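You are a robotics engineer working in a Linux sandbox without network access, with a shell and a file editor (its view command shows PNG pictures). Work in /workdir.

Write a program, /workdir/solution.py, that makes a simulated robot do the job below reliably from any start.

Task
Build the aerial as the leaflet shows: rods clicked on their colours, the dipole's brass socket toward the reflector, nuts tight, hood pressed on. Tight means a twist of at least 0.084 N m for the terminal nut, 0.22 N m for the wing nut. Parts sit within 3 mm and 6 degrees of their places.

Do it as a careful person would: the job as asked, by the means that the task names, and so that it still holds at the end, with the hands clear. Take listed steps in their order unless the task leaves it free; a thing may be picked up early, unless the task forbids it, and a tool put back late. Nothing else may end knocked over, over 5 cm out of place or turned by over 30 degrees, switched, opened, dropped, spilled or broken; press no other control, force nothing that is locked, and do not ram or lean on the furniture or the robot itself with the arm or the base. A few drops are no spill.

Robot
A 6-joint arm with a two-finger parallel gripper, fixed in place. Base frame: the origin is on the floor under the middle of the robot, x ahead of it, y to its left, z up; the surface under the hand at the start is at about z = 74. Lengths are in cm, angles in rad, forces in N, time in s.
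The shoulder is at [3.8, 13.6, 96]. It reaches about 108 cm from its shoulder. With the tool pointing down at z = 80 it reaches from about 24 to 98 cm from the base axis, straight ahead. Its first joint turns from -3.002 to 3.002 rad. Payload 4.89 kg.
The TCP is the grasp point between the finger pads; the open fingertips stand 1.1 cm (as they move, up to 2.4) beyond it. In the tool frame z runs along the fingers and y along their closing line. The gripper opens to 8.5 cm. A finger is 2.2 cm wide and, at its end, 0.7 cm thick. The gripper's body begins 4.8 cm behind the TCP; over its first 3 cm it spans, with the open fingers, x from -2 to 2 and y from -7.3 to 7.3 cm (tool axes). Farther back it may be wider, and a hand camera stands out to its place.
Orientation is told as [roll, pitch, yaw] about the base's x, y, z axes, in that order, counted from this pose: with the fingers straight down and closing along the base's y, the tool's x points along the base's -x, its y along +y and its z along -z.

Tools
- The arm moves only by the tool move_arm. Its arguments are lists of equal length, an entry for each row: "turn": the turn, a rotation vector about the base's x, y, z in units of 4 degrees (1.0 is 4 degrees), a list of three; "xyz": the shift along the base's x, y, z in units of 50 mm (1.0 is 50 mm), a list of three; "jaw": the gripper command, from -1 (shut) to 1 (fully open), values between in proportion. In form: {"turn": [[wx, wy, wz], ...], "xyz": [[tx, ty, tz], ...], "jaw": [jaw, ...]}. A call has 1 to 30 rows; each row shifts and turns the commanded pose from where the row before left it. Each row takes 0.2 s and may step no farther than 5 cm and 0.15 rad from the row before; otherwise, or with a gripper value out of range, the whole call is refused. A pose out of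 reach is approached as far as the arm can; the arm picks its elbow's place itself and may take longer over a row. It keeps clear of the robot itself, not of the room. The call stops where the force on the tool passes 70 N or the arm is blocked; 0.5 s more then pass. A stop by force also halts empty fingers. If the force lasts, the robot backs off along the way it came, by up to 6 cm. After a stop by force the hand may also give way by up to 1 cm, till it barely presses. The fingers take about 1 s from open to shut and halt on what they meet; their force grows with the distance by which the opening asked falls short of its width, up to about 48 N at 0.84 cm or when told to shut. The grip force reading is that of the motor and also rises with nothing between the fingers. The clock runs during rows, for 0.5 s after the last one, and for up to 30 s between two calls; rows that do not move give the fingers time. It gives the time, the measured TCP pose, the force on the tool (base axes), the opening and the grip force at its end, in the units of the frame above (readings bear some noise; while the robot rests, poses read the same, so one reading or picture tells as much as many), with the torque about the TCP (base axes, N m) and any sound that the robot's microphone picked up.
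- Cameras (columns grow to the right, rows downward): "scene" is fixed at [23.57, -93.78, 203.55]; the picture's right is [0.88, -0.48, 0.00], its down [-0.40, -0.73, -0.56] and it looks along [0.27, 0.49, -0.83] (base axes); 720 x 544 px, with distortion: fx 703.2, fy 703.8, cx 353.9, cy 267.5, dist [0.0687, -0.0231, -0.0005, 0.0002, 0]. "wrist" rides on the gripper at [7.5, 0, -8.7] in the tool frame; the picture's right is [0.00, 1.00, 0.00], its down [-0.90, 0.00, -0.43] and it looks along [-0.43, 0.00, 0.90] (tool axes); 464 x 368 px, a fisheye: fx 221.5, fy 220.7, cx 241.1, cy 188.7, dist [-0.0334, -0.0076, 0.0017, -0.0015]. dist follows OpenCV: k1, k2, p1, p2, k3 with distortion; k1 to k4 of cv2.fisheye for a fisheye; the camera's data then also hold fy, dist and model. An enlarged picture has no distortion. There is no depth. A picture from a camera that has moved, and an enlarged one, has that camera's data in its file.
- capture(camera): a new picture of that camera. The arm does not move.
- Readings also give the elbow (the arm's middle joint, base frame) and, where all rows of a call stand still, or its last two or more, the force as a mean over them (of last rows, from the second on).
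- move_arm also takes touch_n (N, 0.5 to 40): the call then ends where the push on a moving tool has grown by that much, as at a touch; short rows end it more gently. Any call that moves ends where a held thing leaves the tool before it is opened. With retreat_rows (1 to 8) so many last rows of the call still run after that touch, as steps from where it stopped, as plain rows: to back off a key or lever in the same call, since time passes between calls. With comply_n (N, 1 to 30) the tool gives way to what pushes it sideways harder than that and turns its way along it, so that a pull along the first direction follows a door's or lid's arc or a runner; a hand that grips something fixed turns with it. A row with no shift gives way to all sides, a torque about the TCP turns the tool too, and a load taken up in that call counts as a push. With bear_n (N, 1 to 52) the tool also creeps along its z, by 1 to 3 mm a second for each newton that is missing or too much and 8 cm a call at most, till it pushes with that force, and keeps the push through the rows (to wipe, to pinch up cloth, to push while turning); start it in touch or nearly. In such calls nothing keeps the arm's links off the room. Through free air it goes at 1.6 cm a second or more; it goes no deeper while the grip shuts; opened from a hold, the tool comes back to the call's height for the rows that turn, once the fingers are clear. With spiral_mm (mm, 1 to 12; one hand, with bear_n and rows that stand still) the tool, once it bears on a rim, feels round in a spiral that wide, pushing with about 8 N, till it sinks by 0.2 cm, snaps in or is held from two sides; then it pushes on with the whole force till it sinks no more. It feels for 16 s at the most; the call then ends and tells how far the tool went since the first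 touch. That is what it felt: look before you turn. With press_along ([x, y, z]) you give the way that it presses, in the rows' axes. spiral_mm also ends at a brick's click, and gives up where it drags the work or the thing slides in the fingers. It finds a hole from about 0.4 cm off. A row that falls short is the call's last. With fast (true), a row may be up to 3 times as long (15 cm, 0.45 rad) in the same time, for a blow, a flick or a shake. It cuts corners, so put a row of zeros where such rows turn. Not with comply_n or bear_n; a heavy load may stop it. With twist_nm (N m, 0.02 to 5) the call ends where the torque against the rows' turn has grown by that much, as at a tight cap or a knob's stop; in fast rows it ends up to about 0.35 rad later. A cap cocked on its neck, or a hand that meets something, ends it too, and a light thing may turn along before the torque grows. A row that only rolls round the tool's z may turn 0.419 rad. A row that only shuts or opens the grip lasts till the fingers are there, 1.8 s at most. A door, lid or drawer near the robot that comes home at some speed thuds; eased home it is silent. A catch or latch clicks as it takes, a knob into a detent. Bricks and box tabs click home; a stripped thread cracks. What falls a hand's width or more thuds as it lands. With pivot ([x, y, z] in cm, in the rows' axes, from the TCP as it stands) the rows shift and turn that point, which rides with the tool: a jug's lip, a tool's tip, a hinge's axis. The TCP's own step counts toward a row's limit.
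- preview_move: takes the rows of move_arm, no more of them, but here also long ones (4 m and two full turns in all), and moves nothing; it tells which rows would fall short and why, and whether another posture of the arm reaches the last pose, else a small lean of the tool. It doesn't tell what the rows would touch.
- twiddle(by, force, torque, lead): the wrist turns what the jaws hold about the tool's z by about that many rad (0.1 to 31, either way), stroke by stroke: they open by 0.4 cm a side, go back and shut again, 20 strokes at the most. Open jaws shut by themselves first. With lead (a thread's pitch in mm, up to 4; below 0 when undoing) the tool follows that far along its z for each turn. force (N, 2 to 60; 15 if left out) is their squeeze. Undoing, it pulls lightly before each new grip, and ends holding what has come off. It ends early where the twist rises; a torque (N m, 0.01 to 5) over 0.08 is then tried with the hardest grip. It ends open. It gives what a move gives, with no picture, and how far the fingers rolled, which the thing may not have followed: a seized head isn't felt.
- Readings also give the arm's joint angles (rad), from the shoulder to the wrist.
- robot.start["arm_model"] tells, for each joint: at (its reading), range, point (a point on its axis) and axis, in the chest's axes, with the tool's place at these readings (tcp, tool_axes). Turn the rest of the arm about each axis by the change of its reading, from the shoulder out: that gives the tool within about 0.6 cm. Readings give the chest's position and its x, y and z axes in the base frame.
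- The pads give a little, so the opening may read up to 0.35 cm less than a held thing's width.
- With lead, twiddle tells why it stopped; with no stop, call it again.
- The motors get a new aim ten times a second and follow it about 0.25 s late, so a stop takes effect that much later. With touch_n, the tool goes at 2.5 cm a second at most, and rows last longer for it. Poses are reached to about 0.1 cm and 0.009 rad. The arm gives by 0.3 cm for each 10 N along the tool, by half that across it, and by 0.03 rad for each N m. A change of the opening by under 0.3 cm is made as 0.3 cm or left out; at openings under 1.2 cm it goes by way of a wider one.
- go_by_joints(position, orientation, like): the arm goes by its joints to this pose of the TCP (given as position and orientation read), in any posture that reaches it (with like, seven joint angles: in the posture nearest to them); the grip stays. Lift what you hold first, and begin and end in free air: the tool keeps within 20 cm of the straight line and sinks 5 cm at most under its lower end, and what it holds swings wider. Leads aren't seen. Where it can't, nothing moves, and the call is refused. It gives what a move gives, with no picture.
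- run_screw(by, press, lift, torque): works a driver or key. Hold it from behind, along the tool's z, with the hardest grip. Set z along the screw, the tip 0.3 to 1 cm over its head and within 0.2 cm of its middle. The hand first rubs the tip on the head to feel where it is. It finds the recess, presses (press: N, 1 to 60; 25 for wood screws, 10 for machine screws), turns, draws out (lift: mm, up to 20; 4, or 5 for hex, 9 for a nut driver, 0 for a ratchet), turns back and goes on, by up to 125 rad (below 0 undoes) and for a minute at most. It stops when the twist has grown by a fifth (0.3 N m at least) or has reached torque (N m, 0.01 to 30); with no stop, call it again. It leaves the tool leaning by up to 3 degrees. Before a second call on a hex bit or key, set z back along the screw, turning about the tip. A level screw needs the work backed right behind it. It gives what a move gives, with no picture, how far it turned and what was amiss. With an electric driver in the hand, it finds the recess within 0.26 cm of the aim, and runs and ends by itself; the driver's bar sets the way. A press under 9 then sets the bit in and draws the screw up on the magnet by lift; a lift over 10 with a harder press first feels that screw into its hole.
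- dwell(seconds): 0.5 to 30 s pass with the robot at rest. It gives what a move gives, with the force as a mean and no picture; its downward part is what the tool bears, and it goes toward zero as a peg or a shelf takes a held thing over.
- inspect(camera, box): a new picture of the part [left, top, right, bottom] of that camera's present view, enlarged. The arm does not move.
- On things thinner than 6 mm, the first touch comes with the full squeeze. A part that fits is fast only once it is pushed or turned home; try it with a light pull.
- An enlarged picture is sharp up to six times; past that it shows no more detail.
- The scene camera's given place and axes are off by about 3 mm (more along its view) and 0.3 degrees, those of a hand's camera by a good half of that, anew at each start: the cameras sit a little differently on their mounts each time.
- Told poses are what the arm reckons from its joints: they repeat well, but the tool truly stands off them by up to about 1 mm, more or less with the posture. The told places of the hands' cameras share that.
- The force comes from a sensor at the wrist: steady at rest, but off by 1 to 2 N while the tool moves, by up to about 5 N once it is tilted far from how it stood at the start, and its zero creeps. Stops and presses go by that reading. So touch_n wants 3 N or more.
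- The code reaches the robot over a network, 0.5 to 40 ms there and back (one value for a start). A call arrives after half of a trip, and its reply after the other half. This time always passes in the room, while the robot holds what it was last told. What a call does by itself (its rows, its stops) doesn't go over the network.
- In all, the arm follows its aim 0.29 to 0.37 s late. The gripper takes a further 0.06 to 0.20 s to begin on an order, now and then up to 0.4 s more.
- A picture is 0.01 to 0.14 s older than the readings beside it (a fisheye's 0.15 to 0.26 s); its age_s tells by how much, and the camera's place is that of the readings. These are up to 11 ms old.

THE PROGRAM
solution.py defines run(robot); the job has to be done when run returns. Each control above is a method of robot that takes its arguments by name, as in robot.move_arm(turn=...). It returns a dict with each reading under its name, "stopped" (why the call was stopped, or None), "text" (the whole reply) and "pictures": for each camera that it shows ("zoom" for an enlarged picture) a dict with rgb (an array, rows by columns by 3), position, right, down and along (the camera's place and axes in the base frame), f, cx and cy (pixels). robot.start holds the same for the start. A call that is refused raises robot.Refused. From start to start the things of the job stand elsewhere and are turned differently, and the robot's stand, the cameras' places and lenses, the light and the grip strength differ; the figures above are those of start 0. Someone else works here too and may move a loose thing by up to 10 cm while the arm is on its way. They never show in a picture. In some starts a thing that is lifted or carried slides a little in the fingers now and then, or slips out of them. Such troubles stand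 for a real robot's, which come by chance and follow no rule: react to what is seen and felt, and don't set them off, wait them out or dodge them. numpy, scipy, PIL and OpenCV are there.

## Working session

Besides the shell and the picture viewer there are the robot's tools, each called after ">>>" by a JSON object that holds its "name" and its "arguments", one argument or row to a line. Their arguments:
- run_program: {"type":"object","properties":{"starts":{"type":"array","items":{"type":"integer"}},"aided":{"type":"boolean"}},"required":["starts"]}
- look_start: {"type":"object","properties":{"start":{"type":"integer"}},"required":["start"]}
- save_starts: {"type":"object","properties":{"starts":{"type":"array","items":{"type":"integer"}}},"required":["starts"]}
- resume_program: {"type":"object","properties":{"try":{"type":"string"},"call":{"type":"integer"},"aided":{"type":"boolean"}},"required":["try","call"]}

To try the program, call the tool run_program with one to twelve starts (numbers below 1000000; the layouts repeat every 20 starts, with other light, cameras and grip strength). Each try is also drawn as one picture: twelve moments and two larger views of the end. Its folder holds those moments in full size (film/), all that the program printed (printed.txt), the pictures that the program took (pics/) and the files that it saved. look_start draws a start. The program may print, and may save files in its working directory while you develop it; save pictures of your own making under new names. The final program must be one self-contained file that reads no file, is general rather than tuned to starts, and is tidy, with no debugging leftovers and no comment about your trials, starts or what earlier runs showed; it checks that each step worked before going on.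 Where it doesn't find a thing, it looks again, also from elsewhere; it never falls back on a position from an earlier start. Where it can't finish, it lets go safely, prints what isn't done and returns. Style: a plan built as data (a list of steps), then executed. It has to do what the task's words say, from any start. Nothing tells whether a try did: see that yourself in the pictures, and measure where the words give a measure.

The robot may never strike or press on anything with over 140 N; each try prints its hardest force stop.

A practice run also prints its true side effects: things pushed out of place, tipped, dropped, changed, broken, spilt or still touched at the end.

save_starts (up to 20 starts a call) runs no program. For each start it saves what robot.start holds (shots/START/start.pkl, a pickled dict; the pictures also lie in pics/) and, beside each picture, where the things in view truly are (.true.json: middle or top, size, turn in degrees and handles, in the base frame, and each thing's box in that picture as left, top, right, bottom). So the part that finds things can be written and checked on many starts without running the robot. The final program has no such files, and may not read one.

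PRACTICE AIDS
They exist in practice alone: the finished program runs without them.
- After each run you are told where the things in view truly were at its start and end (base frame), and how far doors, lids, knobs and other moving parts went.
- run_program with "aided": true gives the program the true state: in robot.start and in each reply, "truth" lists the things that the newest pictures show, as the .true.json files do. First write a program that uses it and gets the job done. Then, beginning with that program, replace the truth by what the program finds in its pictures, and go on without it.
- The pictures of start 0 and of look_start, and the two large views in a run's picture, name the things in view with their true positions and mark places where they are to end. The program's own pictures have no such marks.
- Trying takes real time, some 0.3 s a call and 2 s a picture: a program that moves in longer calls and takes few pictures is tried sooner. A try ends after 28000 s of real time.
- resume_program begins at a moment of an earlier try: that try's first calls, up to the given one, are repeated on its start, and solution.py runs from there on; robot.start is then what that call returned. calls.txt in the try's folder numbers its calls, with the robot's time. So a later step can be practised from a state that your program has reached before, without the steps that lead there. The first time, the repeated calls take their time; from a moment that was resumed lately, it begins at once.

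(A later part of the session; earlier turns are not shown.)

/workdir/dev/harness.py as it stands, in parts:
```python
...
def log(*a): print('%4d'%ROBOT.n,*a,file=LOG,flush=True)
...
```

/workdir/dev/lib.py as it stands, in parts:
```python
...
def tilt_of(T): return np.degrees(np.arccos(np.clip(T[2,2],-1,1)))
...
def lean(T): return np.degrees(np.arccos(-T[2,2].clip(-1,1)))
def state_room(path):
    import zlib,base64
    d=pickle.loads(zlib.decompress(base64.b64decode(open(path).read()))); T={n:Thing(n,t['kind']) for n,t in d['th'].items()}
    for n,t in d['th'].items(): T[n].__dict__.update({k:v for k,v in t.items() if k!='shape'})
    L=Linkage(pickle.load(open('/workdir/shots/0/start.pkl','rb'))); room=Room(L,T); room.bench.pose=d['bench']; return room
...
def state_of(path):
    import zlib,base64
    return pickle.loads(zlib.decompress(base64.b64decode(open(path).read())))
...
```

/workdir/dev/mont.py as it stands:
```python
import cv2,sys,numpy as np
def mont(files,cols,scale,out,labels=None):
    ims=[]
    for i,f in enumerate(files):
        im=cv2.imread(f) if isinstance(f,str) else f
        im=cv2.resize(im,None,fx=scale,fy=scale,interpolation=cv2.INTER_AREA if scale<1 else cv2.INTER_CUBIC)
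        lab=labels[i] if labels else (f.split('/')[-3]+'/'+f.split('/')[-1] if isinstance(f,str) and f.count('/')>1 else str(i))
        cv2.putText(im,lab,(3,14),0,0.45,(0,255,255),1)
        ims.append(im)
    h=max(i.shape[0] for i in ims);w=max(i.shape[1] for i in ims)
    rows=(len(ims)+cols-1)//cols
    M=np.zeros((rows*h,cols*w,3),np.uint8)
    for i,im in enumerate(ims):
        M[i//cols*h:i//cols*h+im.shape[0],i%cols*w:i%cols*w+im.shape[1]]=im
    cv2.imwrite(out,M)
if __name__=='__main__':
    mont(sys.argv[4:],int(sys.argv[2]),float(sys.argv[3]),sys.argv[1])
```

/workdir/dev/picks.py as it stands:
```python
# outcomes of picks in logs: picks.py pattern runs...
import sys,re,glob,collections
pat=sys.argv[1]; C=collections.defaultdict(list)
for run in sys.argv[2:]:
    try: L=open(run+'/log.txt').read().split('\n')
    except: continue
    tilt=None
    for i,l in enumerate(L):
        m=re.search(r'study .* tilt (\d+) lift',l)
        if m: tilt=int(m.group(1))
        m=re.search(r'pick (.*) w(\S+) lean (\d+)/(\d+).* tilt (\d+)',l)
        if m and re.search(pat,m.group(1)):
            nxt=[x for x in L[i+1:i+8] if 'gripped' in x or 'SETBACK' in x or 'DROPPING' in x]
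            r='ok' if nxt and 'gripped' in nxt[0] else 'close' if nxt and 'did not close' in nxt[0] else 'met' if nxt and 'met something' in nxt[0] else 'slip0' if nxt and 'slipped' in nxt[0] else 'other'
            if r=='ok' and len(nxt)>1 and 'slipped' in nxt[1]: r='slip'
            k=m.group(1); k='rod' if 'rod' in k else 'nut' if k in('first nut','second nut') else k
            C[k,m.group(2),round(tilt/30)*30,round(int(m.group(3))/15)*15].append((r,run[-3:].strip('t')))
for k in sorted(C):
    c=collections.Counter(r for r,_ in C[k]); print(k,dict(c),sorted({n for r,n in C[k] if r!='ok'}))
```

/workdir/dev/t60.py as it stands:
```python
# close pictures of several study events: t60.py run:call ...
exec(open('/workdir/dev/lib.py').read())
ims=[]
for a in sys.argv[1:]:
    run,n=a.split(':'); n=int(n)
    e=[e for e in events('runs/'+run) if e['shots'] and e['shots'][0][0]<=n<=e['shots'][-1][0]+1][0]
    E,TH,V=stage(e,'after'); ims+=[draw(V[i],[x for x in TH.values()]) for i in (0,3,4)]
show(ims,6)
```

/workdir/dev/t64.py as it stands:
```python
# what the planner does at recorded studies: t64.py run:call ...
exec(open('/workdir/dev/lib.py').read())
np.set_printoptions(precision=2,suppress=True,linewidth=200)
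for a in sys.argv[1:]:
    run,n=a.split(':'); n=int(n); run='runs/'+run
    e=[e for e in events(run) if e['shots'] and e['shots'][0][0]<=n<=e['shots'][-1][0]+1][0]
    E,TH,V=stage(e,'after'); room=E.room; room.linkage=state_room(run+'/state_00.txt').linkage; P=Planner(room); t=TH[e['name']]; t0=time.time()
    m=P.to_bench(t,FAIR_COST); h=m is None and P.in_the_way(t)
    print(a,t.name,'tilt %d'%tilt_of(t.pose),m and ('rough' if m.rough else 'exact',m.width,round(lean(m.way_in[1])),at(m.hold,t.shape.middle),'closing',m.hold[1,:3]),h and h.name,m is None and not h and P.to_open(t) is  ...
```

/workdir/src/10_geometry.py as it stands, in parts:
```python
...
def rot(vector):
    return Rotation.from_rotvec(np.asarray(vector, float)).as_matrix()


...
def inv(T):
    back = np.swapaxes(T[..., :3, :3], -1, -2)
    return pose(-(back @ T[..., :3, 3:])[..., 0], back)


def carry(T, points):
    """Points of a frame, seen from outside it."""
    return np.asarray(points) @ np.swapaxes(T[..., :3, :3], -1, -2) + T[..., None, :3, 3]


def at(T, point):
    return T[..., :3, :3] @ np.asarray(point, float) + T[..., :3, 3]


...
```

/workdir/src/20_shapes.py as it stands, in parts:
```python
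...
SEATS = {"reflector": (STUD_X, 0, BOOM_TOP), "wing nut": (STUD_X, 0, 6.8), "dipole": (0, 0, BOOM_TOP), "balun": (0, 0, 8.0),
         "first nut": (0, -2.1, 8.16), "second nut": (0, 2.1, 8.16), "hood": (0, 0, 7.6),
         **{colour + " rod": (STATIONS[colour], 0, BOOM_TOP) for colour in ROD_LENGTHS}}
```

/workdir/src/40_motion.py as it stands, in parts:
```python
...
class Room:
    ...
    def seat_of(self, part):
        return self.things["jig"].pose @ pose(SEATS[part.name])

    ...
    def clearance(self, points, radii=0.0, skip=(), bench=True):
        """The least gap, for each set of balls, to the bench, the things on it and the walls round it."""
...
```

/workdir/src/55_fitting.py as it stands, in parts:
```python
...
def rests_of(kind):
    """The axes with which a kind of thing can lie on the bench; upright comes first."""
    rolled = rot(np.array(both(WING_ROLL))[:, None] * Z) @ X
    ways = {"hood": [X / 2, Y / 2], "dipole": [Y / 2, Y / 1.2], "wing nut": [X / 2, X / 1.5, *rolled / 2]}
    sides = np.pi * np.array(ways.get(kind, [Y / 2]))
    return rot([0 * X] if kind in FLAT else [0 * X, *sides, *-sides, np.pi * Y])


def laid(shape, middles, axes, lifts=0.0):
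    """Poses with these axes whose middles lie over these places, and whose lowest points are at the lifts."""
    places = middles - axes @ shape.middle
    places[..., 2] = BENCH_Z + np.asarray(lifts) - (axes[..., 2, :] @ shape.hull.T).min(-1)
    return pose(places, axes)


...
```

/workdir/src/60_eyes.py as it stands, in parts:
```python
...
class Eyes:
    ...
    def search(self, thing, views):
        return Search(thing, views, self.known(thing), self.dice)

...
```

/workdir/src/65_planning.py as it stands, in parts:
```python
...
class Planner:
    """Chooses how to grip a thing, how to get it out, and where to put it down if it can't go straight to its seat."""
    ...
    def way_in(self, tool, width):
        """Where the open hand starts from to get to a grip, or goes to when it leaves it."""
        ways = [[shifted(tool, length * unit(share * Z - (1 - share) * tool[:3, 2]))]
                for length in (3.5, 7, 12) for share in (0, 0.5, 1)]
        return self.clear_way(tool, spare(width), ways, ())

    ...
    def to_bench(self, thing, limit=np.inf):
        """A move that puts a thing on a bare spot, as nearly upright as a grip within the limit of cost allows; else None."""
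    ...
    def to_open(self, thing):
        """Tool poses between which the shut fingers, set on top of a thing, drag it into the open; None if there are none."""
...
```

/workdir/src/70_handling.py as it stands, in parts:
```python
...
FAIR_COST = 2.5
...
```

```bash
cd /workdir && python3 dev/picks.py "wing nut" runs/03[5-9]* runs/04* runs/05* runs/06*; echo; python3 dev/picks.py "." runs/03[5-9]* runs/04* runs/062* | head -70; for r in runs/03[5-9]* runs/04* runs/062*; do n=$(grep -c "SETBACK.*slipped" $r/log.txt 2>/dev/null); p=$(grep -c " pick " $r/log.txt 2>/dev/null); echo -n "${r:5} $n/$p; "; done
```

```text
('wing nut', '1.38', 180, 0) {'ok': 1} []
('wing nut', '1.66', 90, 15) {'ok': 4, 'close': 2} ['108', '110']
('wing nut', '1.68', 90, 0) {'close': 1} ['68']
('wing nut', '1.68', 90, 15) {'close': 2} ['68']
('wing nut', '2.00', 120, 45) {'ok': 1} []
('wing nut', '2.50', 90, 0) {'other': 1} ['112']
('wing nut', '3.00', 120, 0) {'ok': 1} []
('wing nut', '3.50', 90, 0) {'other': 1} ['108']
('wing nut', '3.64', 90, 0) {'ok': 1, 'close': 4, 'met': 1} ['105', '107']
('wing nut', '3.64', 90, 30) {'met': 1, 'close': 3} ['107']
('wing nut', '3.64', 90, 45) {'close': 1, 'met': 2, 'ok': 1} ['105', '107']
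('wing nut', '3.70', 0, 0) {'ok': 38, 'slip': 8, 'other': 1} ['000', '002', '003', '005', '105', '112', '63', '65', '76']
('wing nut', '3.70', 90, 15) {'ok': 28, 'other': 1, 'slip': 1} ['74', '81']
('wing nut', '3.70', 90, 30) {'slip': 1, 'ok': 4} ['67']
('wing nut', '3.70', 90, 45) {'ok': 6} []
('wing nut', '3.70', 120, 0) {'other': 1, 'ok': 6} ['68']
('wing nut', '3.70', 120, 45) {'ok': 11, 'slip0': 1, 'close': 3} ['105', '81', '88']
('wing nut', '3.70', 120, 60) {'ok': 8, 'slip': 1} ['109']
('wing nut', '3.70', 180, 0) {'ok': 1} []
('wing nut', '3.75', 90, 45) {'other': 1} ['110']

('balun', '1.30', 0, 0) {'ok': 1} []
('balun', '1.80', 0, 0) {'ok': 28, 'slip': 1} ['69']
('balun', '1.80', 0, 15) {'ok': 2} []
('balun', '1.80', 30, 30) {'ok': 1} []
('dipole', '4.20', 0, 0) {'ok': 27} []
('dipole', '4.20', 0, 15) {'ok': 1} []
('dipole', '4.20', 30, 15) {'ok': 2} []
('dipole', '4.20', 60, 45) {'ok': 3} []
('hood', '4.20', 0, 0) {'ok': 29, 'slip': 1} ['65']
('hood', '4.20', 0, 15) {'ok': 4, 'slip': 1} ['81']
('hood', '7.40', 0, 15) {'ok': 1} []
('nut', '1.32', 0, 0) {'ok': 58, 'slip': 1, 'slip0': 1} ['002', '69']
('nut', '1.32', 90, 0) {'ok': 15} []
('nut', '1.32', 90, 30) {'ok': 4} []
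('nut', '1.32', 90, 45) {'ok': 50, 'met': 8, 'slip0': 1, 'slip': 2, 'other': 1} ['002', '44', '66', '69', '79']
('nut', '1.32', 90, 60) {'ok': 4} []
('nut', '1.32', 180, 45) {'ok': 1} []
('nut', '1.70', 90, 45) {'ok': 1} []
('reflector', '0.80', 60, 15) {'ok': 10, 'other': 1} ['41']
('reflector', '0.80', 60, 30) {'ok': 3} []
('reflector', '0.80', 60, 45) {'close': 1} ['41']
('reflector', '0.80', 90, 0) {'ok': 28, 'slip': 1, 'slip0': 1} ['96']
('reflector', '0.80', 90, 15) {'ok': 3} []
('reflector', '1.80', 0, 0) {'ok': 33, 'other': 5} ['68', '75', '82', '83', '87']
('reflector', '1.80', 0, 15) {'ok': 6} []
('reflector', '1.80', 30, 30) {'slip': 1, 'ok': 1, 'close': 1} ['41', '63']
('reflector', '1.80', 30, 45) {'close': 1} ['63']
('reflector', '2.52', 90, 30) {'ok': 2, 'slip': 1} ['96']
('reflector', '2.52', 180, 0) {'ok': 4} []
('reflector', '2.52', 180, 30) {'ok': 2} []
('reflector', '2.52', 180, 45) {'slip': 1, 'ok': 2} ['96']
('rod', '0.60', 0, 30) {'ok': 1} []
('rod', '0.60', 90, 0) {'ok': 1} []
('rod', '2.00', 0, 0) {'ok': 131, 'slip': 2} ['69', '74']
('rod', '2.52', 60, 30) {'ok': 3} []
('rod', '2.52', 90, 0) {'ok': 35, 'met': 1, 'other': 1} ['69', '74']
('rod', '2.52', 90, 15) {'ok': 4} []
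('rod', '2.52', 90, 30) {'ok': 6, 'slip': 1} ['67']
('rod', '2.52', 90, 45) {'ok': 144, 'slip': 4, 'met': 3, 'other': 4, 'close': 2, 'slip0': 1} ['002', '003', '66', '67', '69', '71', '74', '78', '86', '87']
('rod', '2.52', 90, 60) {'ok': 6} []
('rod', '2.52', 180, 30) {'ok': 1} []
('rod', '2.52', 180, 45) {'ok': 7} []
('rod', '3.00', 90, 0) {'ok': 8, 'other': 2} ['64', '65']
('rod', '3.00', 90, 15) {'other': 1, 'ok': 1} ['69']
('rod', '3.00', 90, 30) {'ok': 1} []
('wing nut', '1.68', 90, 0) {'close': 1} ['68']
('wing nut', '1.68', 90, 15) {'close': 2} ['68']
('wing nut', '3.70', 0, 0) {'ok': 28, 'slip': 6, 'other': 1} ['000', '002', '003', '005', '63', '65', '76']
('wing nut', '3.70', 90, 15) {'ok': 22, 'other': 1, 'slip': 1} ['74', '81']
('wing nut', '3.70', 90, 30) {'slip': 1, 'ok': 3} ['67']
('wing nut', '3.70', 90, 45) {'ok': 4} []
('wing nut', '3.70', 120, 0) {'other': 1, 'ok': 2} ['68']
('wing nut', '3.70', 120, 45) {'ok': 5, 'slip0': 1, 'close': 1} ['81', '88']
035_start0 0/27; 035_start41 1/35; 035_start44 0/20; 035_start47 0/2; 036_start0 0/0; 037_start62 0/22; 037_start63 1/8; 037_start66 2/22; 037_start69 4/40; 038_start63 0/0; 039_start61 0/2; 039_start64 0/24; 039_start65 2/26; 039_start67 2/22; 039_start68 0/8; 039_start70 0/13; 040_start68 0/0; 041_start68 0/1; 042_start71 1/23; 042_start72 0/22; 042_start73 0/24; 042_start74 0/4; 042_start75 0/22; 042_start76 0/19; 043_start0 0/0; 043_start76 0/0; 044_start74 2/28; 044_start76 0/0; 044_start77 0/22; 044_start78 0/25; 044_start79 0/24; 044_start80 0/22; 045_start76 0/20; 045_start81 3/19; 045_start82 0/4; 045_start83 0/4; 045_start84 0/5; 045_start85 0/0; 045_start86 0/21; 045_start87 0/5; 045_start88 0/23; 045_start89 0/25; 045_start90 0/23; 045_start96 3/25; 062_start1000 1/5; 062_start1001 0/23; 062_start1002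 4/28; 062_start1003 1/24; 062_start1004 0/23; 062_start1005 1/24; 
```

```bash
cd /workdir && grep -h -A3 "brought wing nut" runs/03[5-9]*/log.txt runs/04*/log.txt runs/05*/log.txt runs/062*/log.txt | grep -E "brought|bear_n|left the tool" | cut -c1-150 | paste - - | cut -c1-200 | tail -50; ls runs/062_start1000/pics | tail -30 | tr '\n' ' '
```

```text
 227   brought wing nut [0.05 -0.04 0.49]	 229     move_arm {'bear_n': 4} 16 p [66.27 12.82 84.50] F [-1.0 -1.2 5.7] M [0.04 -0.06 0.05] op 3.67  
 309   brought wing nut [0.16 0.07 0.52]	 311     move_arm {'bear_n': 4} 16 p [56.28 7.93 84.10] F [4.3 3.9 4.7] M [0.17 0.18 0.06] op 3.67  
 566   brought wing nut [-0.04 -0.01 0.62]	 568     move_arm {'bear_n': 4} 16 p [61.27 12.82 84.45] F [0.0 1.2 3.3] M [-0.26 -0.02 0.06] op 3.69  
 240   brought wing nut [0.02 0.01 0.68]	 241     move_arm {} 4 p [81.23 37.74 84.59] F [-0.5 0.3 -0.2] M [-0.03 -0.06 -0.03] op 2.56 stopped in row 4: the held thing left the tool 
 242     move_arm {'bear_n': 4} 16 p [81.25 37.75 83.12] F [0.9 0.2 4.5] M [0.02 -0.03 0.08] op 2.89  	 199   brought wing nut [-0.02 -0.02 0.65]
 201     move_arm {'bear_n': 4} 16 p [61.25 7.72 84.45] F [-2.3 -2.3 3.2] M [0.06 0.09 0.06] op 3.72  	 204   brought wing nut [0.02 0.02 0.65]
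 206     move_arm {'bear_n': 4} 16 p [66.28 7.76 84.49] F [0.0 -0.1 3.8] M [0.00 0.14 0.06] op 3.72  	 207   brought wing nut [0.04 0.07 0.77]
 209     move_arm {'bear_n': 4} 16 p [56.29 7.65 84.50] F [-3.8 -2.5 3.9] M [0.01 0.24 0.05] op 3.72  	 188   brought wing nut [0.03 -0.01 0.65]
 189     move_arm {} 4 p [71.33 37.67 84.64] F [-0.7 0.2 0.9] M [-0.03 -0.11 0.01] op 2.76 stopped in row 4: the held thing left the tool 	 196     move_arm {'bear_n': 4} 16 p [71.35 37.67 83.51] F [-
 253   brought wing nut [0.02 -0.02 0.65]	 255     move_arm {'bear_n': 4} 16 p [44.93 41.75 84.73] F [-0.7 -3.7 2.0] M [-0.03 0.03 0.05] op 3.72  
 183   brought wing nut [-0.01 -0.04 0.65]	 185     move_arm {'bear_n': 4} 16 p [56.33 7.74 84.44] F [-3.8 -1.8 3.0] M [-0.08 -0.03 0.04] op 3.71  
 182   brought wing nut [-0.02 0.06 0.64]	 184     move_arm {'bear_n': 4} 16 p [56.28 7.84 84.47] F [-0.8 1.3 5.0] M [-0.07 0.05 0.03] op 3.71  
 182   brought wing nut [0.02 0.02 0.59]	 184     move_arm {'bear_n': 4} 16 p [56.23 7.67 84.44] F [-8.8 -3.9 4.5] M [-0.08 0.15 0.08] op 3.72  
 227   brought wing nut [0.02 0.06 0.62]	 229     move_arm {'bear_n': 4} 16 p [56.33 2.81 84.50] F [-0.5 0.2 3.8] M [0.01 0.01 0.05] op 3.71  
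 228   brought wing nut [0.02 -0.02 0.62]	 230     move_arm {'bear_n': 4} 16 p [51.35 7.86 84.53] F [2.0 2.5 2.4] M [-0.07 -0.04 0.06] op 3.72  
 233   brought wing nut [0.03 0.10 0.61]	 235     move_arm {'bear_n': 4} 16 p [63.00 -37.82 84.51] F [-3.4 2.1 3.0] M [-0.07 0.10 0.05] op 3.73  
 183   brought wing nut [-0.01 0.04 0.57]	 185     move_arm {'bear_n': 4} 16 p [44.93 48.78 84.48] F [-3.9 -4.2 3.7] M [0.06 0.00 0.01] op 3.71  
 183   brought wing nut [-0.03 0.03 0.63]	 185     move_arm {'bear_n': 4} 16 p [51.32 12.93 84.56] F [-0.1 3.6 2.1] M [0.11 0.01 0.02] op 3.67  
 227   brought wing nut [0.01 0.03 0.64]	 229     move_arm {'bear_n': 4} 16 p [56.30 2.77 84.50] F [-1.5 0.0 5.4] M [0.03 -0.06 0.02] op 3.71  
 182   brought wing nut [0.01 0.06 0.60]	 184     move_arm {'bear_n': 4} 16 p [56.25 2.77 84.43] F [-1.6 0.0 2.8] M [-0.03 -0.20 0.03] op 3.73  
 188   brought wing nut [0.05 -0.09 0.60]	 190     move_arm {'bear_n': 4} 16 p [66.35 12.96 84.49] F [2.8 0.3 3.1] M [0.06 -0.15 0.06] op 3.67  
 250   brought wing nut [-0.01 0.01 0.58]	 252     move_arm {'bear_n': 4} 16 p [63.01 -37.79 84.41] F [-0.2 0.5 3.0] M [-0.01 0.04 0.06] op 3.65  
 273   brought wing nut [-0.03 0.00 0.63]	 275     move_arm {'bear_n': 4} 16 p [30.71 41.83 84.48] F [3.4 1.1 2.6] M [0.07 0.00 0.04] op 3.68  
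 227   brought wing nut [-0.01 -0.07 0.60]	 229     move_arm {'bear_n': 4} 16 p [61.27 7.89 84.43] F [4.1 1.4 1.5] M [-0.04 0.07 0.06] op 3.71  
 255   brought wing nut [-0.03 0.04 0.62]	 257     move_arm {'bear_n': 4} 16 p [56.39 2.92 84.44] F [8.3 6.5 3.7] M [0.05 -0.10 0.06] op 3.71  
 182   brought wing nut [-0.02 -0.01 0.62]	 184     move_arm {'bear_n': 4} 16 p [66.28 7.88 84.46] F [1.5 2.1 2.9] M [-0.01 -0.05 0.03] op 3.69  
 184   brought wing nut [-0.00 0.04 0.63]	 186     move_arm {'bear_n': 4} 16 p [56.30 7.75 84.49] F [-3.0 -1.9 4.3] M [-0.09 0.00 0.03] op 3.72  
 265   brought wing nut [-0.00 -0.02 0.65]	 267     move_arm {'bear_n': 4} 16 p [30.73 41.79 84.47] F [-0.2 6.4 2.4] M [0.02 -0.01 0.02] op 3.67  
 225   brought wing nut [0.21 0.19 0.65]	 227     move_arm {'bear_n': 4} 16 p [61.10 12.88 84.57] F [-6.1 9.6 5.9] M [0.41 0.41 0.04] op 3.6  
 328   brought wing nut [-0.04 -0.04 0.64]	 330     move_arm {'bear_n': 4} 16 p [56.29 7.66 84.44] F [-6.5 -3.9 3.8] M [-0.18 0.05 0.02] op 3.72  
 299   brought wing nut [0.04 0.03 0.59]	 300     move_arm {} 4 p [71.36 37.79 84.44] F [0.5 0.5 0.8] M [-0.05 0.08 0.00] op 2.75 stopped in row 4: the held thing left the tool 
 307     move_arm {'bear_n': 4} 16 p [71.30 37.76 83.56] F [-1.5 -4.0 4.9] M [0.00 0.00 0.04] op 1.25  	 518   brought wing nut [-0.03 -0.02 0.63]
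 520     move_arm {'bear_n': 4} 16 p [44.84 41.82 84.37] F [-0.2 3.1 3.1] M [-0.02 -0.03 0.06] op 3.72  	 318   brought wing nut [-0.04 0.08 0.63]
 329   brought wing nut [0.00 -0.03 0.61]	 446   brought wing nut [-0.01 0.04 0.61]
 495   brought wing nut [-0.01 0.01 0.64]	 335   brought wing nut [-0.04 -0.05 0.59]
 185   brought wing nut [-0.03 0.06 0.63]	 187     move_arm {'bear_n': 4} 16 p [30.81 41.74 84.38] F [0.5 -2.5 3.3] M [-0.13 -0.04 0.04] op 3.67  
 290   brought wing nut [0.13 -0.09 0.62]	 292     move_arm {'bear_n': 4} 16 p [61.25 12.65 84.35] F [-7.7 -6.7 2.9] M [-0.08 0.11 0.05] op 3.68  
 238   brought wing nut [0.02 0.01 0.58]	 239     move_arm {} 4 p [81.43 37.77 84.39] F [-0.7 -0.1 0.1] M [0.01 -0.09 -0.01] op 2.75 stopped in row 4: the held thing left the tool 
 246     move_arm {'bear_n': 4} 16 p [81.32 37.65 83.65] F [-7.0 -5.2 4.6] M [-0.14 -0.02 0.03] op 1.28  	 190   brought wing nut [0.01 0.03 0.59]
 192     move_arm {'bear_n': 4} 16 p [56.26 7.75 84.33] F [-2.6 -1.4 3.2] M [-0.06 0.02 0.04] op 3.73  	 185   brought wing nut [0.00 0.05 0.59]
 186     move_arm {} 4 p [71.26 37.73 84.36] F [0.0 -0.4 0.6] M [0.09 -0.01 -0.02] op 2.75 stopped in row 4: the held thing left the tool 	 193     move_arm {'bear_n': 4} 16 p [71.34 37.76 83.60] F [-
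258_zoom.json 258_zoom.png 260_zoom.json 260_zoom.png 261_zoom.json 261_zoom.png 264_zoom.json 264_zoom.png 265_zoom.json 265_zoom.png 267_zoom.json 267_zoom.png 268_zoom.json 268_zoom.png 270_zoom.json 270_zoom.png 271_zoom.json 271_zoom.png 273_zoom.json 273_zoom.png 274_zoom.json 274_zoom.png 276_zoom.json 276_zoom.png 277_zoom.json 277_zoom.png 279_zoom.json 279_zoom.png 280_zoom.json 280_zoom.png 
```

```bash
cd /workdir && python3 - <<'EOF'
import re,glob
for run in sorted(glob.glob('runs/03[5-9]*')+glob.glob('runs/04*')+glob.glob('runs/062*')):
    try: L=open(run+'/log.txt').read().split('\n')
    except: continue
    for l in L:
        m=re.search(r'in_hand (.*) near (\[.*?\]\[.*?\]) (\S+) far (\[.*?\]\[.*?\]) (\S+)',l)
        if m and (float(m.group(5))>float(m.group(3))+.2): print(run[5:],m.group(1),m.group(3),m.group(4),m.group(5))
EOF
for r in 042_start76 045_start76 044_start76 054_start112; do grep -B4 "SETBACK the wing nut slipped" runs/$r/log.txt | cut -c1-200; done; grep -B12 -A8 "does not go onto" runs/062_start1002/log.txt | cut -c1-220;  grep -B4 -A8 "did not close" runs/062_start1003/log.txt | cut -c1-220
```

```text
035_start0 first nut 0.04 [-0.58 -0.04 -0.38][-0.0 -3.7 -0.0] 0.53
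035_start41 reflector 0.34 [0.28 0.15 0.37][0.0 2.8 -0.0] 0.66
035_start41 reflector 0.44 [-0.08 0.18 -0.15][0.0 1.5 -0.0] 0.65
035_start44 reflector 0.36 [-0.19 0.21 0.26][0.0 -1.7 0.0] 0.57
035_start44 wing nut 0.20 [-0.10 0.16 -0.09][-0.0 3.2 0.0] 0.43
037_start62 second nut 0.59 [0.10 -0.02 -0.13][-0.0 -0.4 0.0] 0.92
037_start66 red rod 0.61 [0.01 0.02 0.15][0.0 1.2 -0.0] 0.88
037_start66 balun 0.39 [-0.01 -0.00 0.28][-0.0 0.3 0.0] 0.61
037_start66 first nut 0.58 [0.17 0.06 0.11][0.0 1.4 -0.0] 0.89
037_start66 hood 0.54 [-0.08 -0.02 0.16][-0.0 2.4 0.0] 0.75
037_start69 hood 0.55 [-0.11 0.04 -0.06][0.0 -0.9 -0.0] 0.76
037_start69 green rod 0.41 [-0.11 0.00 0.17][0.0 -0.4 -0.0] 0.63
039_start65 reflector 0.36 [0.15 0.10 0.29][0.0 4.5 -0.0] 0.67
039_start67 balun 0.36 [0.01 -0.05 0.21][0.0 -0.2 -0.0] 0.65
039_start67 second nut 0.48 [-0.01 0.00 -0.13][-0.0 5.2 -0.0] 0.70
039_start70 wing nut 0.24 [0.11 -0.07 0.22][-0.0 0.6 0.0] 0.68
042_start71 dipole 0.23 [0.06 -0.02 0.46][0.0 -7.1 0.0] 0.54
042_start73 dipole 0.41 [0.24 0.00 0.03][0.0 -0.3 0.0] 0.62
042_start75 blue rod 0.20 [0.30 0.09 0.06][0.0 3.4 -0.0] 0.49
042_start75 first nut 0.76 [0.15 -0.02 -0.07][0.0 -0.3 -0.0] 0.99
042_start75 second nut 0.58 [0.07 0.03 0.02][0.0 2.8 -0.0] 0.79
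042_start76 green rod 0.64 [-0.00 -0.03 -0.12][-0.0 -0.3 0.0] 0.86
044_start74 first nut 0.14 [-0.11 0.00 -0.27][0.0 -0.1 0.0] 0.73
044_start77 hood 0.46 [0.00 -0.01 -0.13][-0.0 -1.2 0.0] 0.79
044_start77 blue rod 0.52 [0.07 -0.00 0.31][0.0 7.0 -0.0] 0.74
044_start78 wing nut 0.18 [-0.20 -0.12 -0.05][0.0 0.0 -0.0] 0.57
044_start78 yellow rod 0.50 [-0.02 -0.01 -0.13][0.0 -1.0 -0.0] 0.72
044_start79 second nut 0.12 [-0.13 -0.03 -0.25][0.0 -1.0 0.0] 0.88
045_start76 reflector 0.67 [-0.16 0.02 -0.13][-0.0 1.3 0.0] 0.88
045_start76 first nut 0.53 [0.00 -0.02 -0.16][0.0 0.1 0.0] 0.76
045_start81 reflector 0.44 [-0.12 0.09 0.23][-0.0 -2.5 0.0] 0.69
045_start86 orange rod 0.47 [0.10 0.09 0.06][0.0 3.8 -0.0] 0.70
045_start88 red rod 0.60 [0.07 -0.06 0.28][0.0 6.0 -0.0] 0.83
045_start88 orange rod 0.27 [-0.08 -0.04 -0.37][0.0 1.6 -0.0] 0.49
045_start88 yellow rod 0.50 [0.10 -0.15 -0.00][0.0 2.8 0.0] 0.71
045_start89 second nut 0.66 [0.03 0.02 -0.09][0.0 -0.1 -0.0] 0.94
045_start90 hood 0.50 [-0.03 -0.08 0.32][-0.0 -0.5 0.0] 0.76
045_start90 red rod 0.56 [-0.00 -0.02 0.08][0.0 5.7 -0.0] 0.88
045_start96 reflector 0.61 [-0.03 -0.15 -0.04][-0.0 -1.7 -0.0] 0.83
062_start1000 blue rod 0.58 [0.01 -0.03 -0.03][0.0 2.1 -0.0] 0.86
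062_start1002 orange rod 0.44 [0.04 0.02 0.08][-0.0 2.5 -0.0] 0.79
062_start1002 yellow rod 0.51 [0.07 0.01 0.05][-0.0 2.4 -0.0] 0.76
062_start1003 hood 0.60 [-0.04 0.02 -0.07][-0.0 -0.9 0.0] 0.82
062_start1004 first nut 0.12 [-0.20 -0.02 -0.26][0.0 0.4 -0.0] 0.91
062_start1005 red rod 0.62 [-0.05 -0.03 0.01][-0.0 5.5 0.0] 0.88
062_start1005 balun 0.39 [-0.08 0.11 0.18][0.0 0.6 -0.0] 0.62
062_start1005 green rod 0.55 [0.02 0.03 0.14][-0.0 -2.4 0.0] 0.80
 222     move_arm {'touch_n': 3} 8 p [71.74 -29.62 76.40] F [-0.5 -0.2 0.0] M [-0.02 -0.06 0.07] op 3.74 stopped in row 8: touch 
 234 study wing nut True [71.6 -30.5 74.8] tilt 0 lift -0.00 
 234 pick wing nut w3.70 lean 0/0 hold [0.00 0.00 2.10] out [0.0 0.0 3.0] to [56.3 7.7 80.8] tilt 0
 240   gripped 3.66
 241 SETBACK the wing nut slipped out of the fingers op [4.74, 3.66, 3.66, 3.4]
 866 study yellow rod True [47.9 46.0 75.5] tilt 0 lift 0.00 
 866 pick yellow rod w2.00 lean 0/0 hold [0.00 0.00 2.52] out [-0.0 0.0 3.0] to [61.4 -12.6 80.0] tilt 0
 872   gripped 2.0
 874   in_hand yellow rod near [-0.03 0.09 -0.00][0.0 0.0 0.0] 0.40 far [0.35 0.09 0.10][-0.0 6.4 0.0] 0.48 
 876     move_arm {'touch_n': 5} 9 p [61.31 -12.66 83.81] F [-0.1 0.2 1.0] M [0.00 0.03 0.02] op 2.0 stopped in row 6: touch 
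 878     move_arm {'bear_n': 8, 'spiral_mm': 4, 'press_along': [0, 0, -1]} 10 p [61.15 -12.59 83.53] F [1.5 0.8 1.6] M [0.15 0.06 0.03] op 2.0 stopped in row 10: it sank and bears again, or is held from two sides the too
 881     move_arm {'touch_n': 5} 6 p [61.25 -12.57 83.50] F [1.0 -0.1 1.4] M [0.10 -0.03 0.02] op 2.0 stopped in row 4: touch 
 883     move_arm {'bear_n': 8, 'spiral_mm': 4, 'press_along': [0, 0, -1]} 10 p [61.32 -12.44 83.51] F [0.5 -0.9 1.3] M [0.06 0.06 0.02] op 2.0 stopped in row 10: it sank and bears again, or is held from two sides the to
 886     move_arm {'touch_n': 5} 6 p [61.28 -12.57 83.50] F [0.6 -0.2 0.3] M [0.08 0.09 0.02] op 2.0 stopped in row 4: touch 
 888     move_arm {'bear_n': 8, 'spiral_mm': 4, 'press_along': [0, 0, -1]} 10 p [61.23 -12.52 83.49] F [1.6 -0.3 2.0] M [-0.01 0.01 0.02] op 2.0 stopped in row 10: it sank and bears again, or is held from two sides the t
 891     move_arm {'touch_n': 5} 5 p [61.30 -12.60 83.50] F [-0.2 0.6 0.6] M [0.03 -0.03 0.02] op 2.0 stopped in row 4: touch 
 893     move_arm {'bear_n': 8, 'spiral_mm': 4, 'press_along': [0, 0, -1]} 10 p [61.18 -12.56 83.47] F [1.0 6.2 7.2] M [0.21 -0.05 0.02] op 2.0  the tool went since the first touch: [-0.11, 0.01, -0.01]
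 894 SETBACK the yellow rod does not go onto its seat op [2.0, 2.0, 2.0, 2.0]
 897     move_arm {'touch_n': 3} 21 p [44.79 -29.03 78.60] F [0.6 -0.3 0.7] M [0.06 0.07 0.02] op 2.0 stopped in row 13: touch 
 908 study yellow rod True [45.0 -29.1 75.5] tilt 0 lift -0.00 
 908 pick yellow rod w2.00 lean 0/0 hold [0.00 0.00 2.52] out [0.0 0.0 3.0] to [61.4 -12.6 80.0] tilt 0
 914   gripped 2.0
 916   in_hand yellow rod near [-0.03 0.04 -0.00][0.0 0.0 0.0] 0.38 far [0.05 0.04 -0.06][-0.0 3.9 0.0] 0.42 
 918     move_arm {'touch_n': 5} 9 p [61.40 -12.60 83.20] F [0.0 -0.4 1.1] M [0.11 0.00 0.02] op 2.0 stopped in row 9: touch 
 919   brought yellow rod [0.02 0.02 0.40]
 925     move_arm {'touch_n': 3} 13 p [61.41 -12.60 84.34] F [0.3 -0.5 1.1] M [0.07 -0.01 0.03] op 0.0 stopped in row 7: touch 
  81 study second nut True [95.5 5.7 74.6] tilt 90 lift 0.00 
  81 === done True find jig t 99.7 cpu 32
  90 study orange rod True [89.3 34.3 75.0] tilt 89 lift 0.00 
  90 pick orange rod w2.52 lean 39/50 hold [0.95 0.00 2.31] out [0.0 0.0 3.0] to [64.9 5.0 75.2] tilt 0
  97 SETBACK the fingers did not close on the orange rod as they should op [3.55, 1.63, 3.55, 3.55]
 106 study orange rod False [90.0 43.8 75.0] tilt 90 lift 0.00 
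 115 study orange rod True [90.0 43.7 75.0] tilt 89 lift 0.00 
 115 pick orange rod w2.52 lean 44/45 hold [1.10 0.00 2.35] out [-0.0 0.0 3.0] to [64.9 5.0 75.2] tilt 0
 121   gripped 2.57
 124   in_hand orange rod near [-0.00 -0.09 -0.00][-0.0 -0.0 0.0] 0.44 far [0.02 -0.09 -0.06][-0.0 -0.9 0.0] 0.48 
 126     move_arm {'touch_n': 3} 8 p [62.60 4.29 76.47] F [0.0 -1.1 -1.4] M [0.12 -0.13 0.12] op 2.57 stopped in row 8: touch 
 139 study yellow rod True [79.6 24.6 75.6] tilt 87 lift 0.55 
 139 pick yellow rod w2.52 lean 32/30 hold [-0.16 -0.00 2.80] out [-1.4 -3.7 0.6] to [91.4 -19.3 75.0] tilt 89
```

```bash
cd /workdir && timeout 300 python3 dev/t60.py 062_start1000:223 062_start1003:92 && python3 -c "
import cv2; im=cv2.imread('/workdir/tmp/m1.png'); print(im.shape); cv2.imwrite('/workdir/tmp/m1.png',cv2.resize(im,None,fx=.7,fy=.7,interpolation=cv2.INTER_AREA))"
```

```text
Traceback (most recent call last):
  File "/workdir/dev/t60.py", line 6, in <module>
    e=[e for e in events('runs/'+run) if e['shots'] and e['shots'][0][0]<=n<=e['shots'][-1][0]+1][0]
      ~~~~~~~~~~~~~~~~~~~~~~~~~~~~~~~~~~~~~~~~~~~~~~~~~~~~~~~~~~~~~~~~~~~~~~~~~~~~~~~~~~~~~~~~~~~^^^
IndexError: list index out of range
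```

```bash
cd /workdir && timeout 300 python3 dev/t60.py 062_start1000:223 062_start1000:232 && python3 -c "
import cv2; im=cv2.imread('/workdir/tmp/m1.png'); print(im.shape); cv2.imwrite('/workdir/tmp/m1.png',cv2.resize(im,None,fx=.7,fy=.7,interpolation=cv2.INTER_AREA))"; timeout 200 python3 dev/t64.py 062_start1000:223
```

```text
(464, 2784, 3)
062_start1000:223 wing nut tilt 0 None None False 4.9s
```

View /workdir/tmp/m1.png

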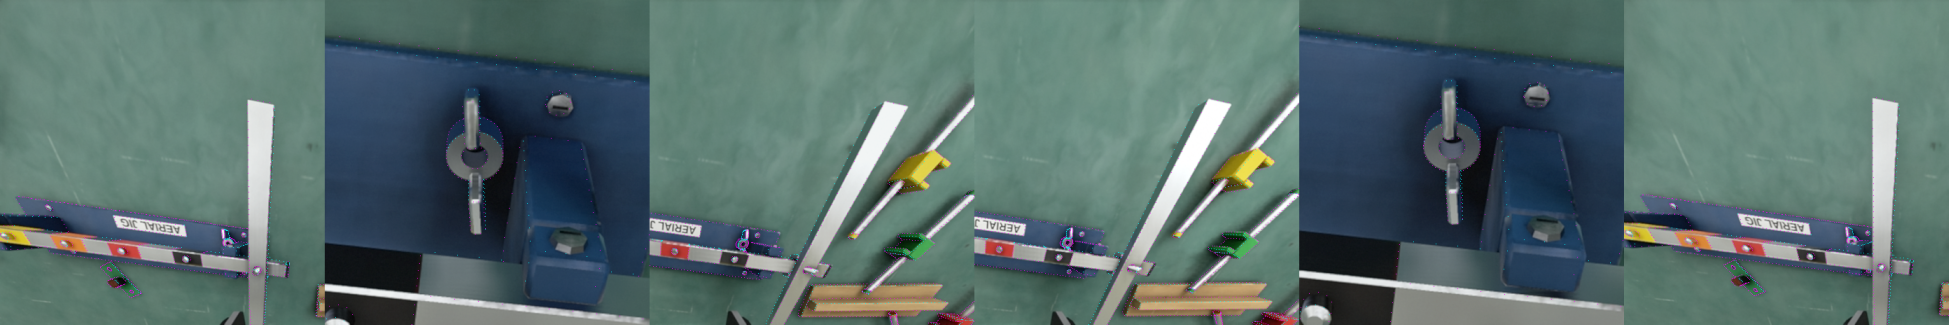

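```bash
cd /workdir && cat dev/t58.py; sed -n 1,94p src/20_shapes.py | grep -n "def spread" -A4
```

```text
# rolled wing nut: which grips the planner takes
exec(open('/workdir/dev/lib.py').read())
np.set_printoptions(precision=2,suppress=True,linewidth=200)
room=state_room('runs/042_start74/state_03.txt')
for n,t in room.things.items():
    if n not in('jig','leaflet'): t.pose=None
dice=np.random.default_rng(0); t=room.things['wing nut']; sh=t.shape
for a in (0,.15,.29):
  u=np.array([np.sin(a),np.cos(a),0])
  for place in ([80,5,0],[45,5,0],[95,20,0],[60,5,0]):
    t.pose=laid(sh,np.array(place,float),rot(dice.uniform(-3,3)*Z)@rot(swing_onto(u,Z))); P=Planner(room); s=''
    for k in range(5):
        if P.to_seat(t,room.seat_of(t),k>1) is not None: s+='S'; break
        m=P.to_bench(t,FAIR_COST+.5*k)
        if m is None: s+='X'; break
        s+='w%.2f %d/%d %d> '%(m.width,lean(m.way_in[1]),lean(m.target@inv(m.hold)),tilt_of(m.target)); rest=max(rests_of(t.kind),key=lambda a:a[2]@m.target[2,:3]); t.pose=laid(sh,at(m.target,sh.middle),rot(swing_onto(m.target[:3,:3]@rest[2],Z))@m.target[:3,:3])
    print(a,place,s,flush=True)
22:def spread(half, spacing, ends=False):
23-    """Evenly spread places between -half and half."""
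24-    n = int(np.ceil(2 * half / spacing - 1e-6))
25-    return np.linspace(-half, half, n + 1) if ends else (np.arange(n) + 0.5) * 2 * half / n - half
26-
```

```bash
cd /workdir && cat > dev/t69.py <<'EOF'
# parts dropped round the jig: share without any plan. t69.py name count [layout states]
exec(open('/workdir/dev/lib.py').read())
np.set_printoptions(precision=2,suppress=True,linewidth=200)
name,count=sys.argv[1],int(sys.argv[2]); dice=np.random.default_rng(int(os.environ.get('S',0)))
F=['runs/062_start100%d/state_00.txt'%k for k in range(6)]; order=list(SEATS); out=[]
for k in range(count):
    room=state_room(F[k%6]); room.linkage.__dict__.update(state_of(F[k%6])['link']); J=room.things['jig'].pose
    for n in order:
        x=room.things[n]; x.built=order.index(n)<order.index(name); x.pose=room.seat_of(x) if x.built else None
    t=room.things[name]; sh=t.shape; sx=SEATS[name][0]
    while True:
        R=rot(dice.uniform(-4,4)*Z)@dice.choice(rests_of(t.kind)); p=np.array([np.clip(sx+dice.normal(0,7),-13,33),dice.uniform(-6,6),0]); on=-7.45<p[0]<23.95 and abs(p[1])<3.5
        T=laid(sh,at(J,p),R,.62*on)
        if room.clearance(carry(T,sh.outline),0.,(t,),bench=False)>0: break
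    t.pose=T; P=Planner(room); t0=time.time(); m=P.to_bench(t,FAIR_COST)
    r='drag' if m is None and P.to_open(t) is not None else 'NONE' if m is None else 'rough' if m.rough else 'exact'; out.append(r)
    if r!='exact': print(k,r,'at',p[:2],'tilt %d'%tilt_of(T),'x',(inv(J)@T)[:3,0],'z',(inv(J)@T)[:3,2],*((m.width,'lean %d'%lean(m.way_in[1]),at(m.hold,sh.middle)) if m else ()),'%.0fs'%(time.time()-t0),flush=True)
print(name,{r:out.count(r) for r in set(out)})
EOF
(timeout 500 python3 dev/t69.py "wing nut" 60 > tmp/a.txt 2>&1 &  timeout 500 python3 dev/t69.py "first nut" 60 > tmp/b.txt 2>&1; wait); cat tmp/a.txt tmp/b.txt
```

```text
0 rough at [-3.32 -5.8 ] tilt 89 x [-0.89  0.46  0.  ] z [-0.46 -0.89 -0.  ] 2.0 lean 4 [-0.6 -0.   2.1] 4s
1 rough at [-13.     3.79] tilt 119 x [-0.87  0.5   0.  ] z [-0.43 -0.75 -0.5 ] 2.0 lean 4 [0.   0.09 2.15] 3s
2 rough at [-11.61   0.5 ] tilt 90 x [-0.82 -0.51  0.28] z [ 0.53 -0.85 -0.  ] 2.5 lean 38 [-0.8  -0.05  2.05] 2s
6 rough at [-8.71  5.21] tilt 90 x [ 0.9   0.32 -0.28] z [ 0.33 -0.94 -0.  ] 3.25 lean 47 [0.8  0.08 2.04] 2s
7 rough at [-13.    -2.14] tilt 90 x [ 0.96 -0.06 -0.29] z [-0.06 -1.   -0.  ] 2.75 lean 4 [-0.    0.06  2.03] 2s
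8 rough at [-13.     4.52] tilt 90 x [-0.18 -0.94 -0.29] z [-0.98  0.19 -0.  ] 3.75 lean 4 [ 0.   -0.12  2.03] 1s
10 rough at [-9.61 -3.61] tilt 90 x [-0.77  0.57  0.29] z [-0.6 -0.8 -0. ] 3.5 lean 47 [0.8  0.11 2.04] 2s
13 NONE at [-6.48  3.43] tilt 180 x [-0.72 -0.69 -0.  ] z [-0.  0. -1.] 4s
15 rough at [3.22 5.77] tilt 90 x [ 0.75 -0.6   0.28] z [0.63 0.78 0.  ] 3.25 lean 4 [-0.    0.09  2.03] 1s
16 NONE at [-6.05  5.67] tilt 0 x [ 0.49 -0.87 -0.  ] z [-0. -0.  1.] 3s
17 rough at [-13.    -3.21] tilt 90 x [-0.29 -0.91  0.28] z [-0.95  0.31 -0.  ] 3.5 lean 4 [0.   0.1  2.03] 1s
18 rough at [-0.87 -2.81] tilt 90 x [-0.41 -0.87  0.28] z [ 0.9  -0.43 -0.  ] 3.0 lean 4 [-0.    0.07  2.03] 4s
21 rough at [0.35 5.59] tilt 119 x [-0.32 -0.95 -0.  ] z [ 0.82 -0.27 -0.5 ] 2.25 lean 4 [ 0.   -0.07  2.15] 2s
22 NONE at [-7.27 -3.1 ] tilt 90 x [-0.2   0.94  0.29] z [0.98 0.21 0.  ] 4s
25 rough at [1.46 1.52] tilt 90 x [ 0.78 -0.55 -0.29] z [-0.58 -0.82 -0.  ] 3.25 lean 30 [-0.6  -0.09  2.16] 4s
26 NONE at [2.02 0.63] tilt 90 x [ 0.7  -0.65 -0.29] z [-0.68 -0.73 -0.01] 4s
27 NONE at [-8.56 -1.62] tilt 90 x [0.36 0.89 0.29] z [-0.93  0.37  0.  ] 2s
28 rough at [-9.82 -2.71] tilt 90 x [ 0.06 -0.96  0.28] z [1.   0.06 0.  ] 3.75 lean 47 [0.8  0.12 2.04] 2s
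29 NONE at [-7.88  4.38] tilt 119 x [-1.   -0.05 -0.  ] z [ 0.04 -0.86 -0.5 ] 16s
30 NONE at [-8.54 -0.84] tilt 180 x [0.38 0.93 0.  ] z [-0.  0. -1.] 3s
31 rough at [-9.88 -2.29] tilt 90 x [ 0.53  0.8  -0.28] z [ 0.83 -0.55 -0.  ] 3.0 lean 47 [-0.8  -0.07  2.04] 2s
32 rough at [4.92 4.58] tilt 180 x [-0.96  0.27 -0.  ] z [ 0.    0.01 -1.  ] 3.5 lean 21 [0.   0.   2.19] 2s
38 NONE at [ 8.37 -0.33] tilt 0 x [0.75 0.67 0.01] z [-0.   -0.01  1.  ] 4s
39 rough at [-13.     4.43] tilt 90 x [-0.51 -0.81 -0.29] z [ 0.85 -0.53 -0.  ] 3.75 lean 4 [ 0.   -0.1   2.03] 1s
41 NONE at [ 1.72 -0.48] tilt 90 x [ 0.88  0.38 -0.28] z [ 0.39 -0.92 -0.  ] 3s
43 NONE at [ 0.63 -0.13] tilt 90 x [-0.33 -0.9  -0.29] z [ 0.94 -0.35 -0.  ] 3s
47 rough at [-10.47   5.93] tilt 180 x [-0.81 -0.59 -0.  ] z [ 0.  0. -1.] 3.0 lean 21 [-0.    0.    2.19] 2s
48 rough at [-13.     3.47] tilt 90 x [ 0.12 -0.95 -0.29] z [-0.99 -0.12 -0.  ] 3.5 lean 4 [-0.   -0.11  2.03] 1s
49 NONE at [-6.66 -3.3 ] tilt 119 x [-1.   -0.04  0.  ] z [ 0.03 -0.86 -0.5 ] 3s
51 NONE at [-7.84  2.93] tilt 180 x [-0.05  1.    0.  ] z [ 0.  0. -1.] 3s
52 NONE at [-9.1   2.45] tilt 90 x [-0.04 -0.96 -0.29] z [-1.    0.04 -0.  ] 2s
53 NONE at [-0.51 -0.91] tilt 0 x [-0.54 -0.84 -0.  ] z [-0. -0.  1.] 4s
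57 NONE at [-6.99 -5.12] tilt 90 x [-0.73  0.63  0.29] z [-0.65 -0.76 -0.  ] 1s
59 NONE at [-3.32  2.21] tilt 180 x [ 0.64 -0.77 -0.  ] z [ 0.  0. -1.] 3s
wing nut {'rough': 18, 'exact': 26, 'NONE': 16}
1 NONE at [2.53 1.28] tilt 89 x [-0.  0. -1.] z [-0.99 -0.15 -0.  ] 10s
2 rough at [-8.86  3.79] tilt 89 x [-0.   -0.01  1.  ] z [0.97 0.26 0.  ] 2.25 lean 47 [0.8  0.   2.14] 6s
5 NONE at [2.46 1.38] tilt 0 x [ 0.14 -0.99 -0.  ] z [-0. -0.  1.] 8s
6 NONE at [-5.2   5.77] tilt 89 x [ 0. -0.  1.] z [-0.8  -0.59 -0.  ] 6s
7 NONE at [-7.07 -1.33] tilt 180 x [ 0.64 -0.76 -0.  ] z [-0.  0. -1.] 7s
8 NONE at [3.79 0.3 ] tilt 89 x [-0.   -0.01  1.  ] z [-0.22  0.98  0.01] 8s
9 NONE at [-0.91  5.21] tilt 89 x [ 0.  0. -1.] z [1.   0.06 0.  ] 5s
11 NONE at [1.85 4.68] tilt 89 x [-0. -0.  1.] z [ 0.68 -0.73 -0.  ] 5s
13 rough at [-8.46  4.52] tilt 89 x [-0.  0. -1.] z [-0.95 -0.3  -0.  ] 2.25 lean 47 [0.8  0.   2.14] 5s
22 rough at [-8.94  5.18] tilt 89 x [ 0.  0. -1.] z [0.63 0.78 0.  ] 2.0 lean 47 [0.8  0.   2.14] 8s
26 rough at [-9.39 -3.21] tilt 89 x [ 0.    0.01 -1.  ] z [-0.02 -1.   -0.01] 2.25 lean 47 [-0.8   0.    2.14] 5s
28 NONE at [-0.53  0.15] tilt 89 x [ 0.  0. -1.] z [-0.98 -0.18 -0.  ] 9s
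30 NONE at [ 0.53 -3.1 ] tilt 89 x [-0.  0. -1.] z [-0.47  0.88  0.  ] 9s
33 NONE at [9.82 0.63] tilt 89 x [ 0.  0. -1.] z [ 0.51 -0.86 -0.  ] 4s
34 NONE at [ 2.38 -1.12] tilt 0 x [-0.68  0.73  0.  ] z [-0. -0.  1.] 7s
35 NONE at [-0.76 -1.62] tilt 180 x [-0.63 -0.78 -0.  ] z [ 0.  0. -1.] 7s
36 NONE at [-2.02 -2.71] tilt 179 x [0.23 0.97 0.  ] z [-0.  0. -1.] 8s
37 NONE at [-0.74 -0.84] tilt 180 x [0.92 0.39 0.  ] z [-0.  0. -1.] 8s
38 NONE at [-2.08 -2.29] tilt 89 x [ 0.    0.01 -1.  ] z [0.09 1.   0.01] 8s
41 NONE at [-1.07  2.98] tilt 89 x [-0. -0.  1.] z [ 0.97 -0.23  0.  ] 9s
44 NONE at [3.64 0.94] tilt 89 x [-0.   -0.01  1.  ] z [-0.14  0.99  0.01] 8s
45 NONE at [-3.32 -4.93] tilt 180 x [-0.64  0.77  0.  ] z [ 0.  0. -1.] 7s
49 NONE at [-3.3  -4.95] tilt 180 x [-0.99  0.11  0.  ] z [-0.  0. -1.] 7s
52 NONE at [-6.07  4.43] tilt 180 x [0.27 0.96 0.  ] z [ 0.  0. -1.] 7s
54 NONE at [-7.03  0.95] tilt 89 x [ 0. -0.  1.] z [ 0.06 -1.   -0.  ] 7s
57 NONE at [-2.67  5.93] tilt 180 x [-0.81 -0.59 -0.  ] z [ 0.  0. -1.] 6s
59 NONE at [-6.45  3.47] tilt 89 x [ 0.  0. -1.] z [-0.16 -0.99 -0.  ] 7s
first nut {'NONE': 23, 'rough': 4, 'exact': 33}
```

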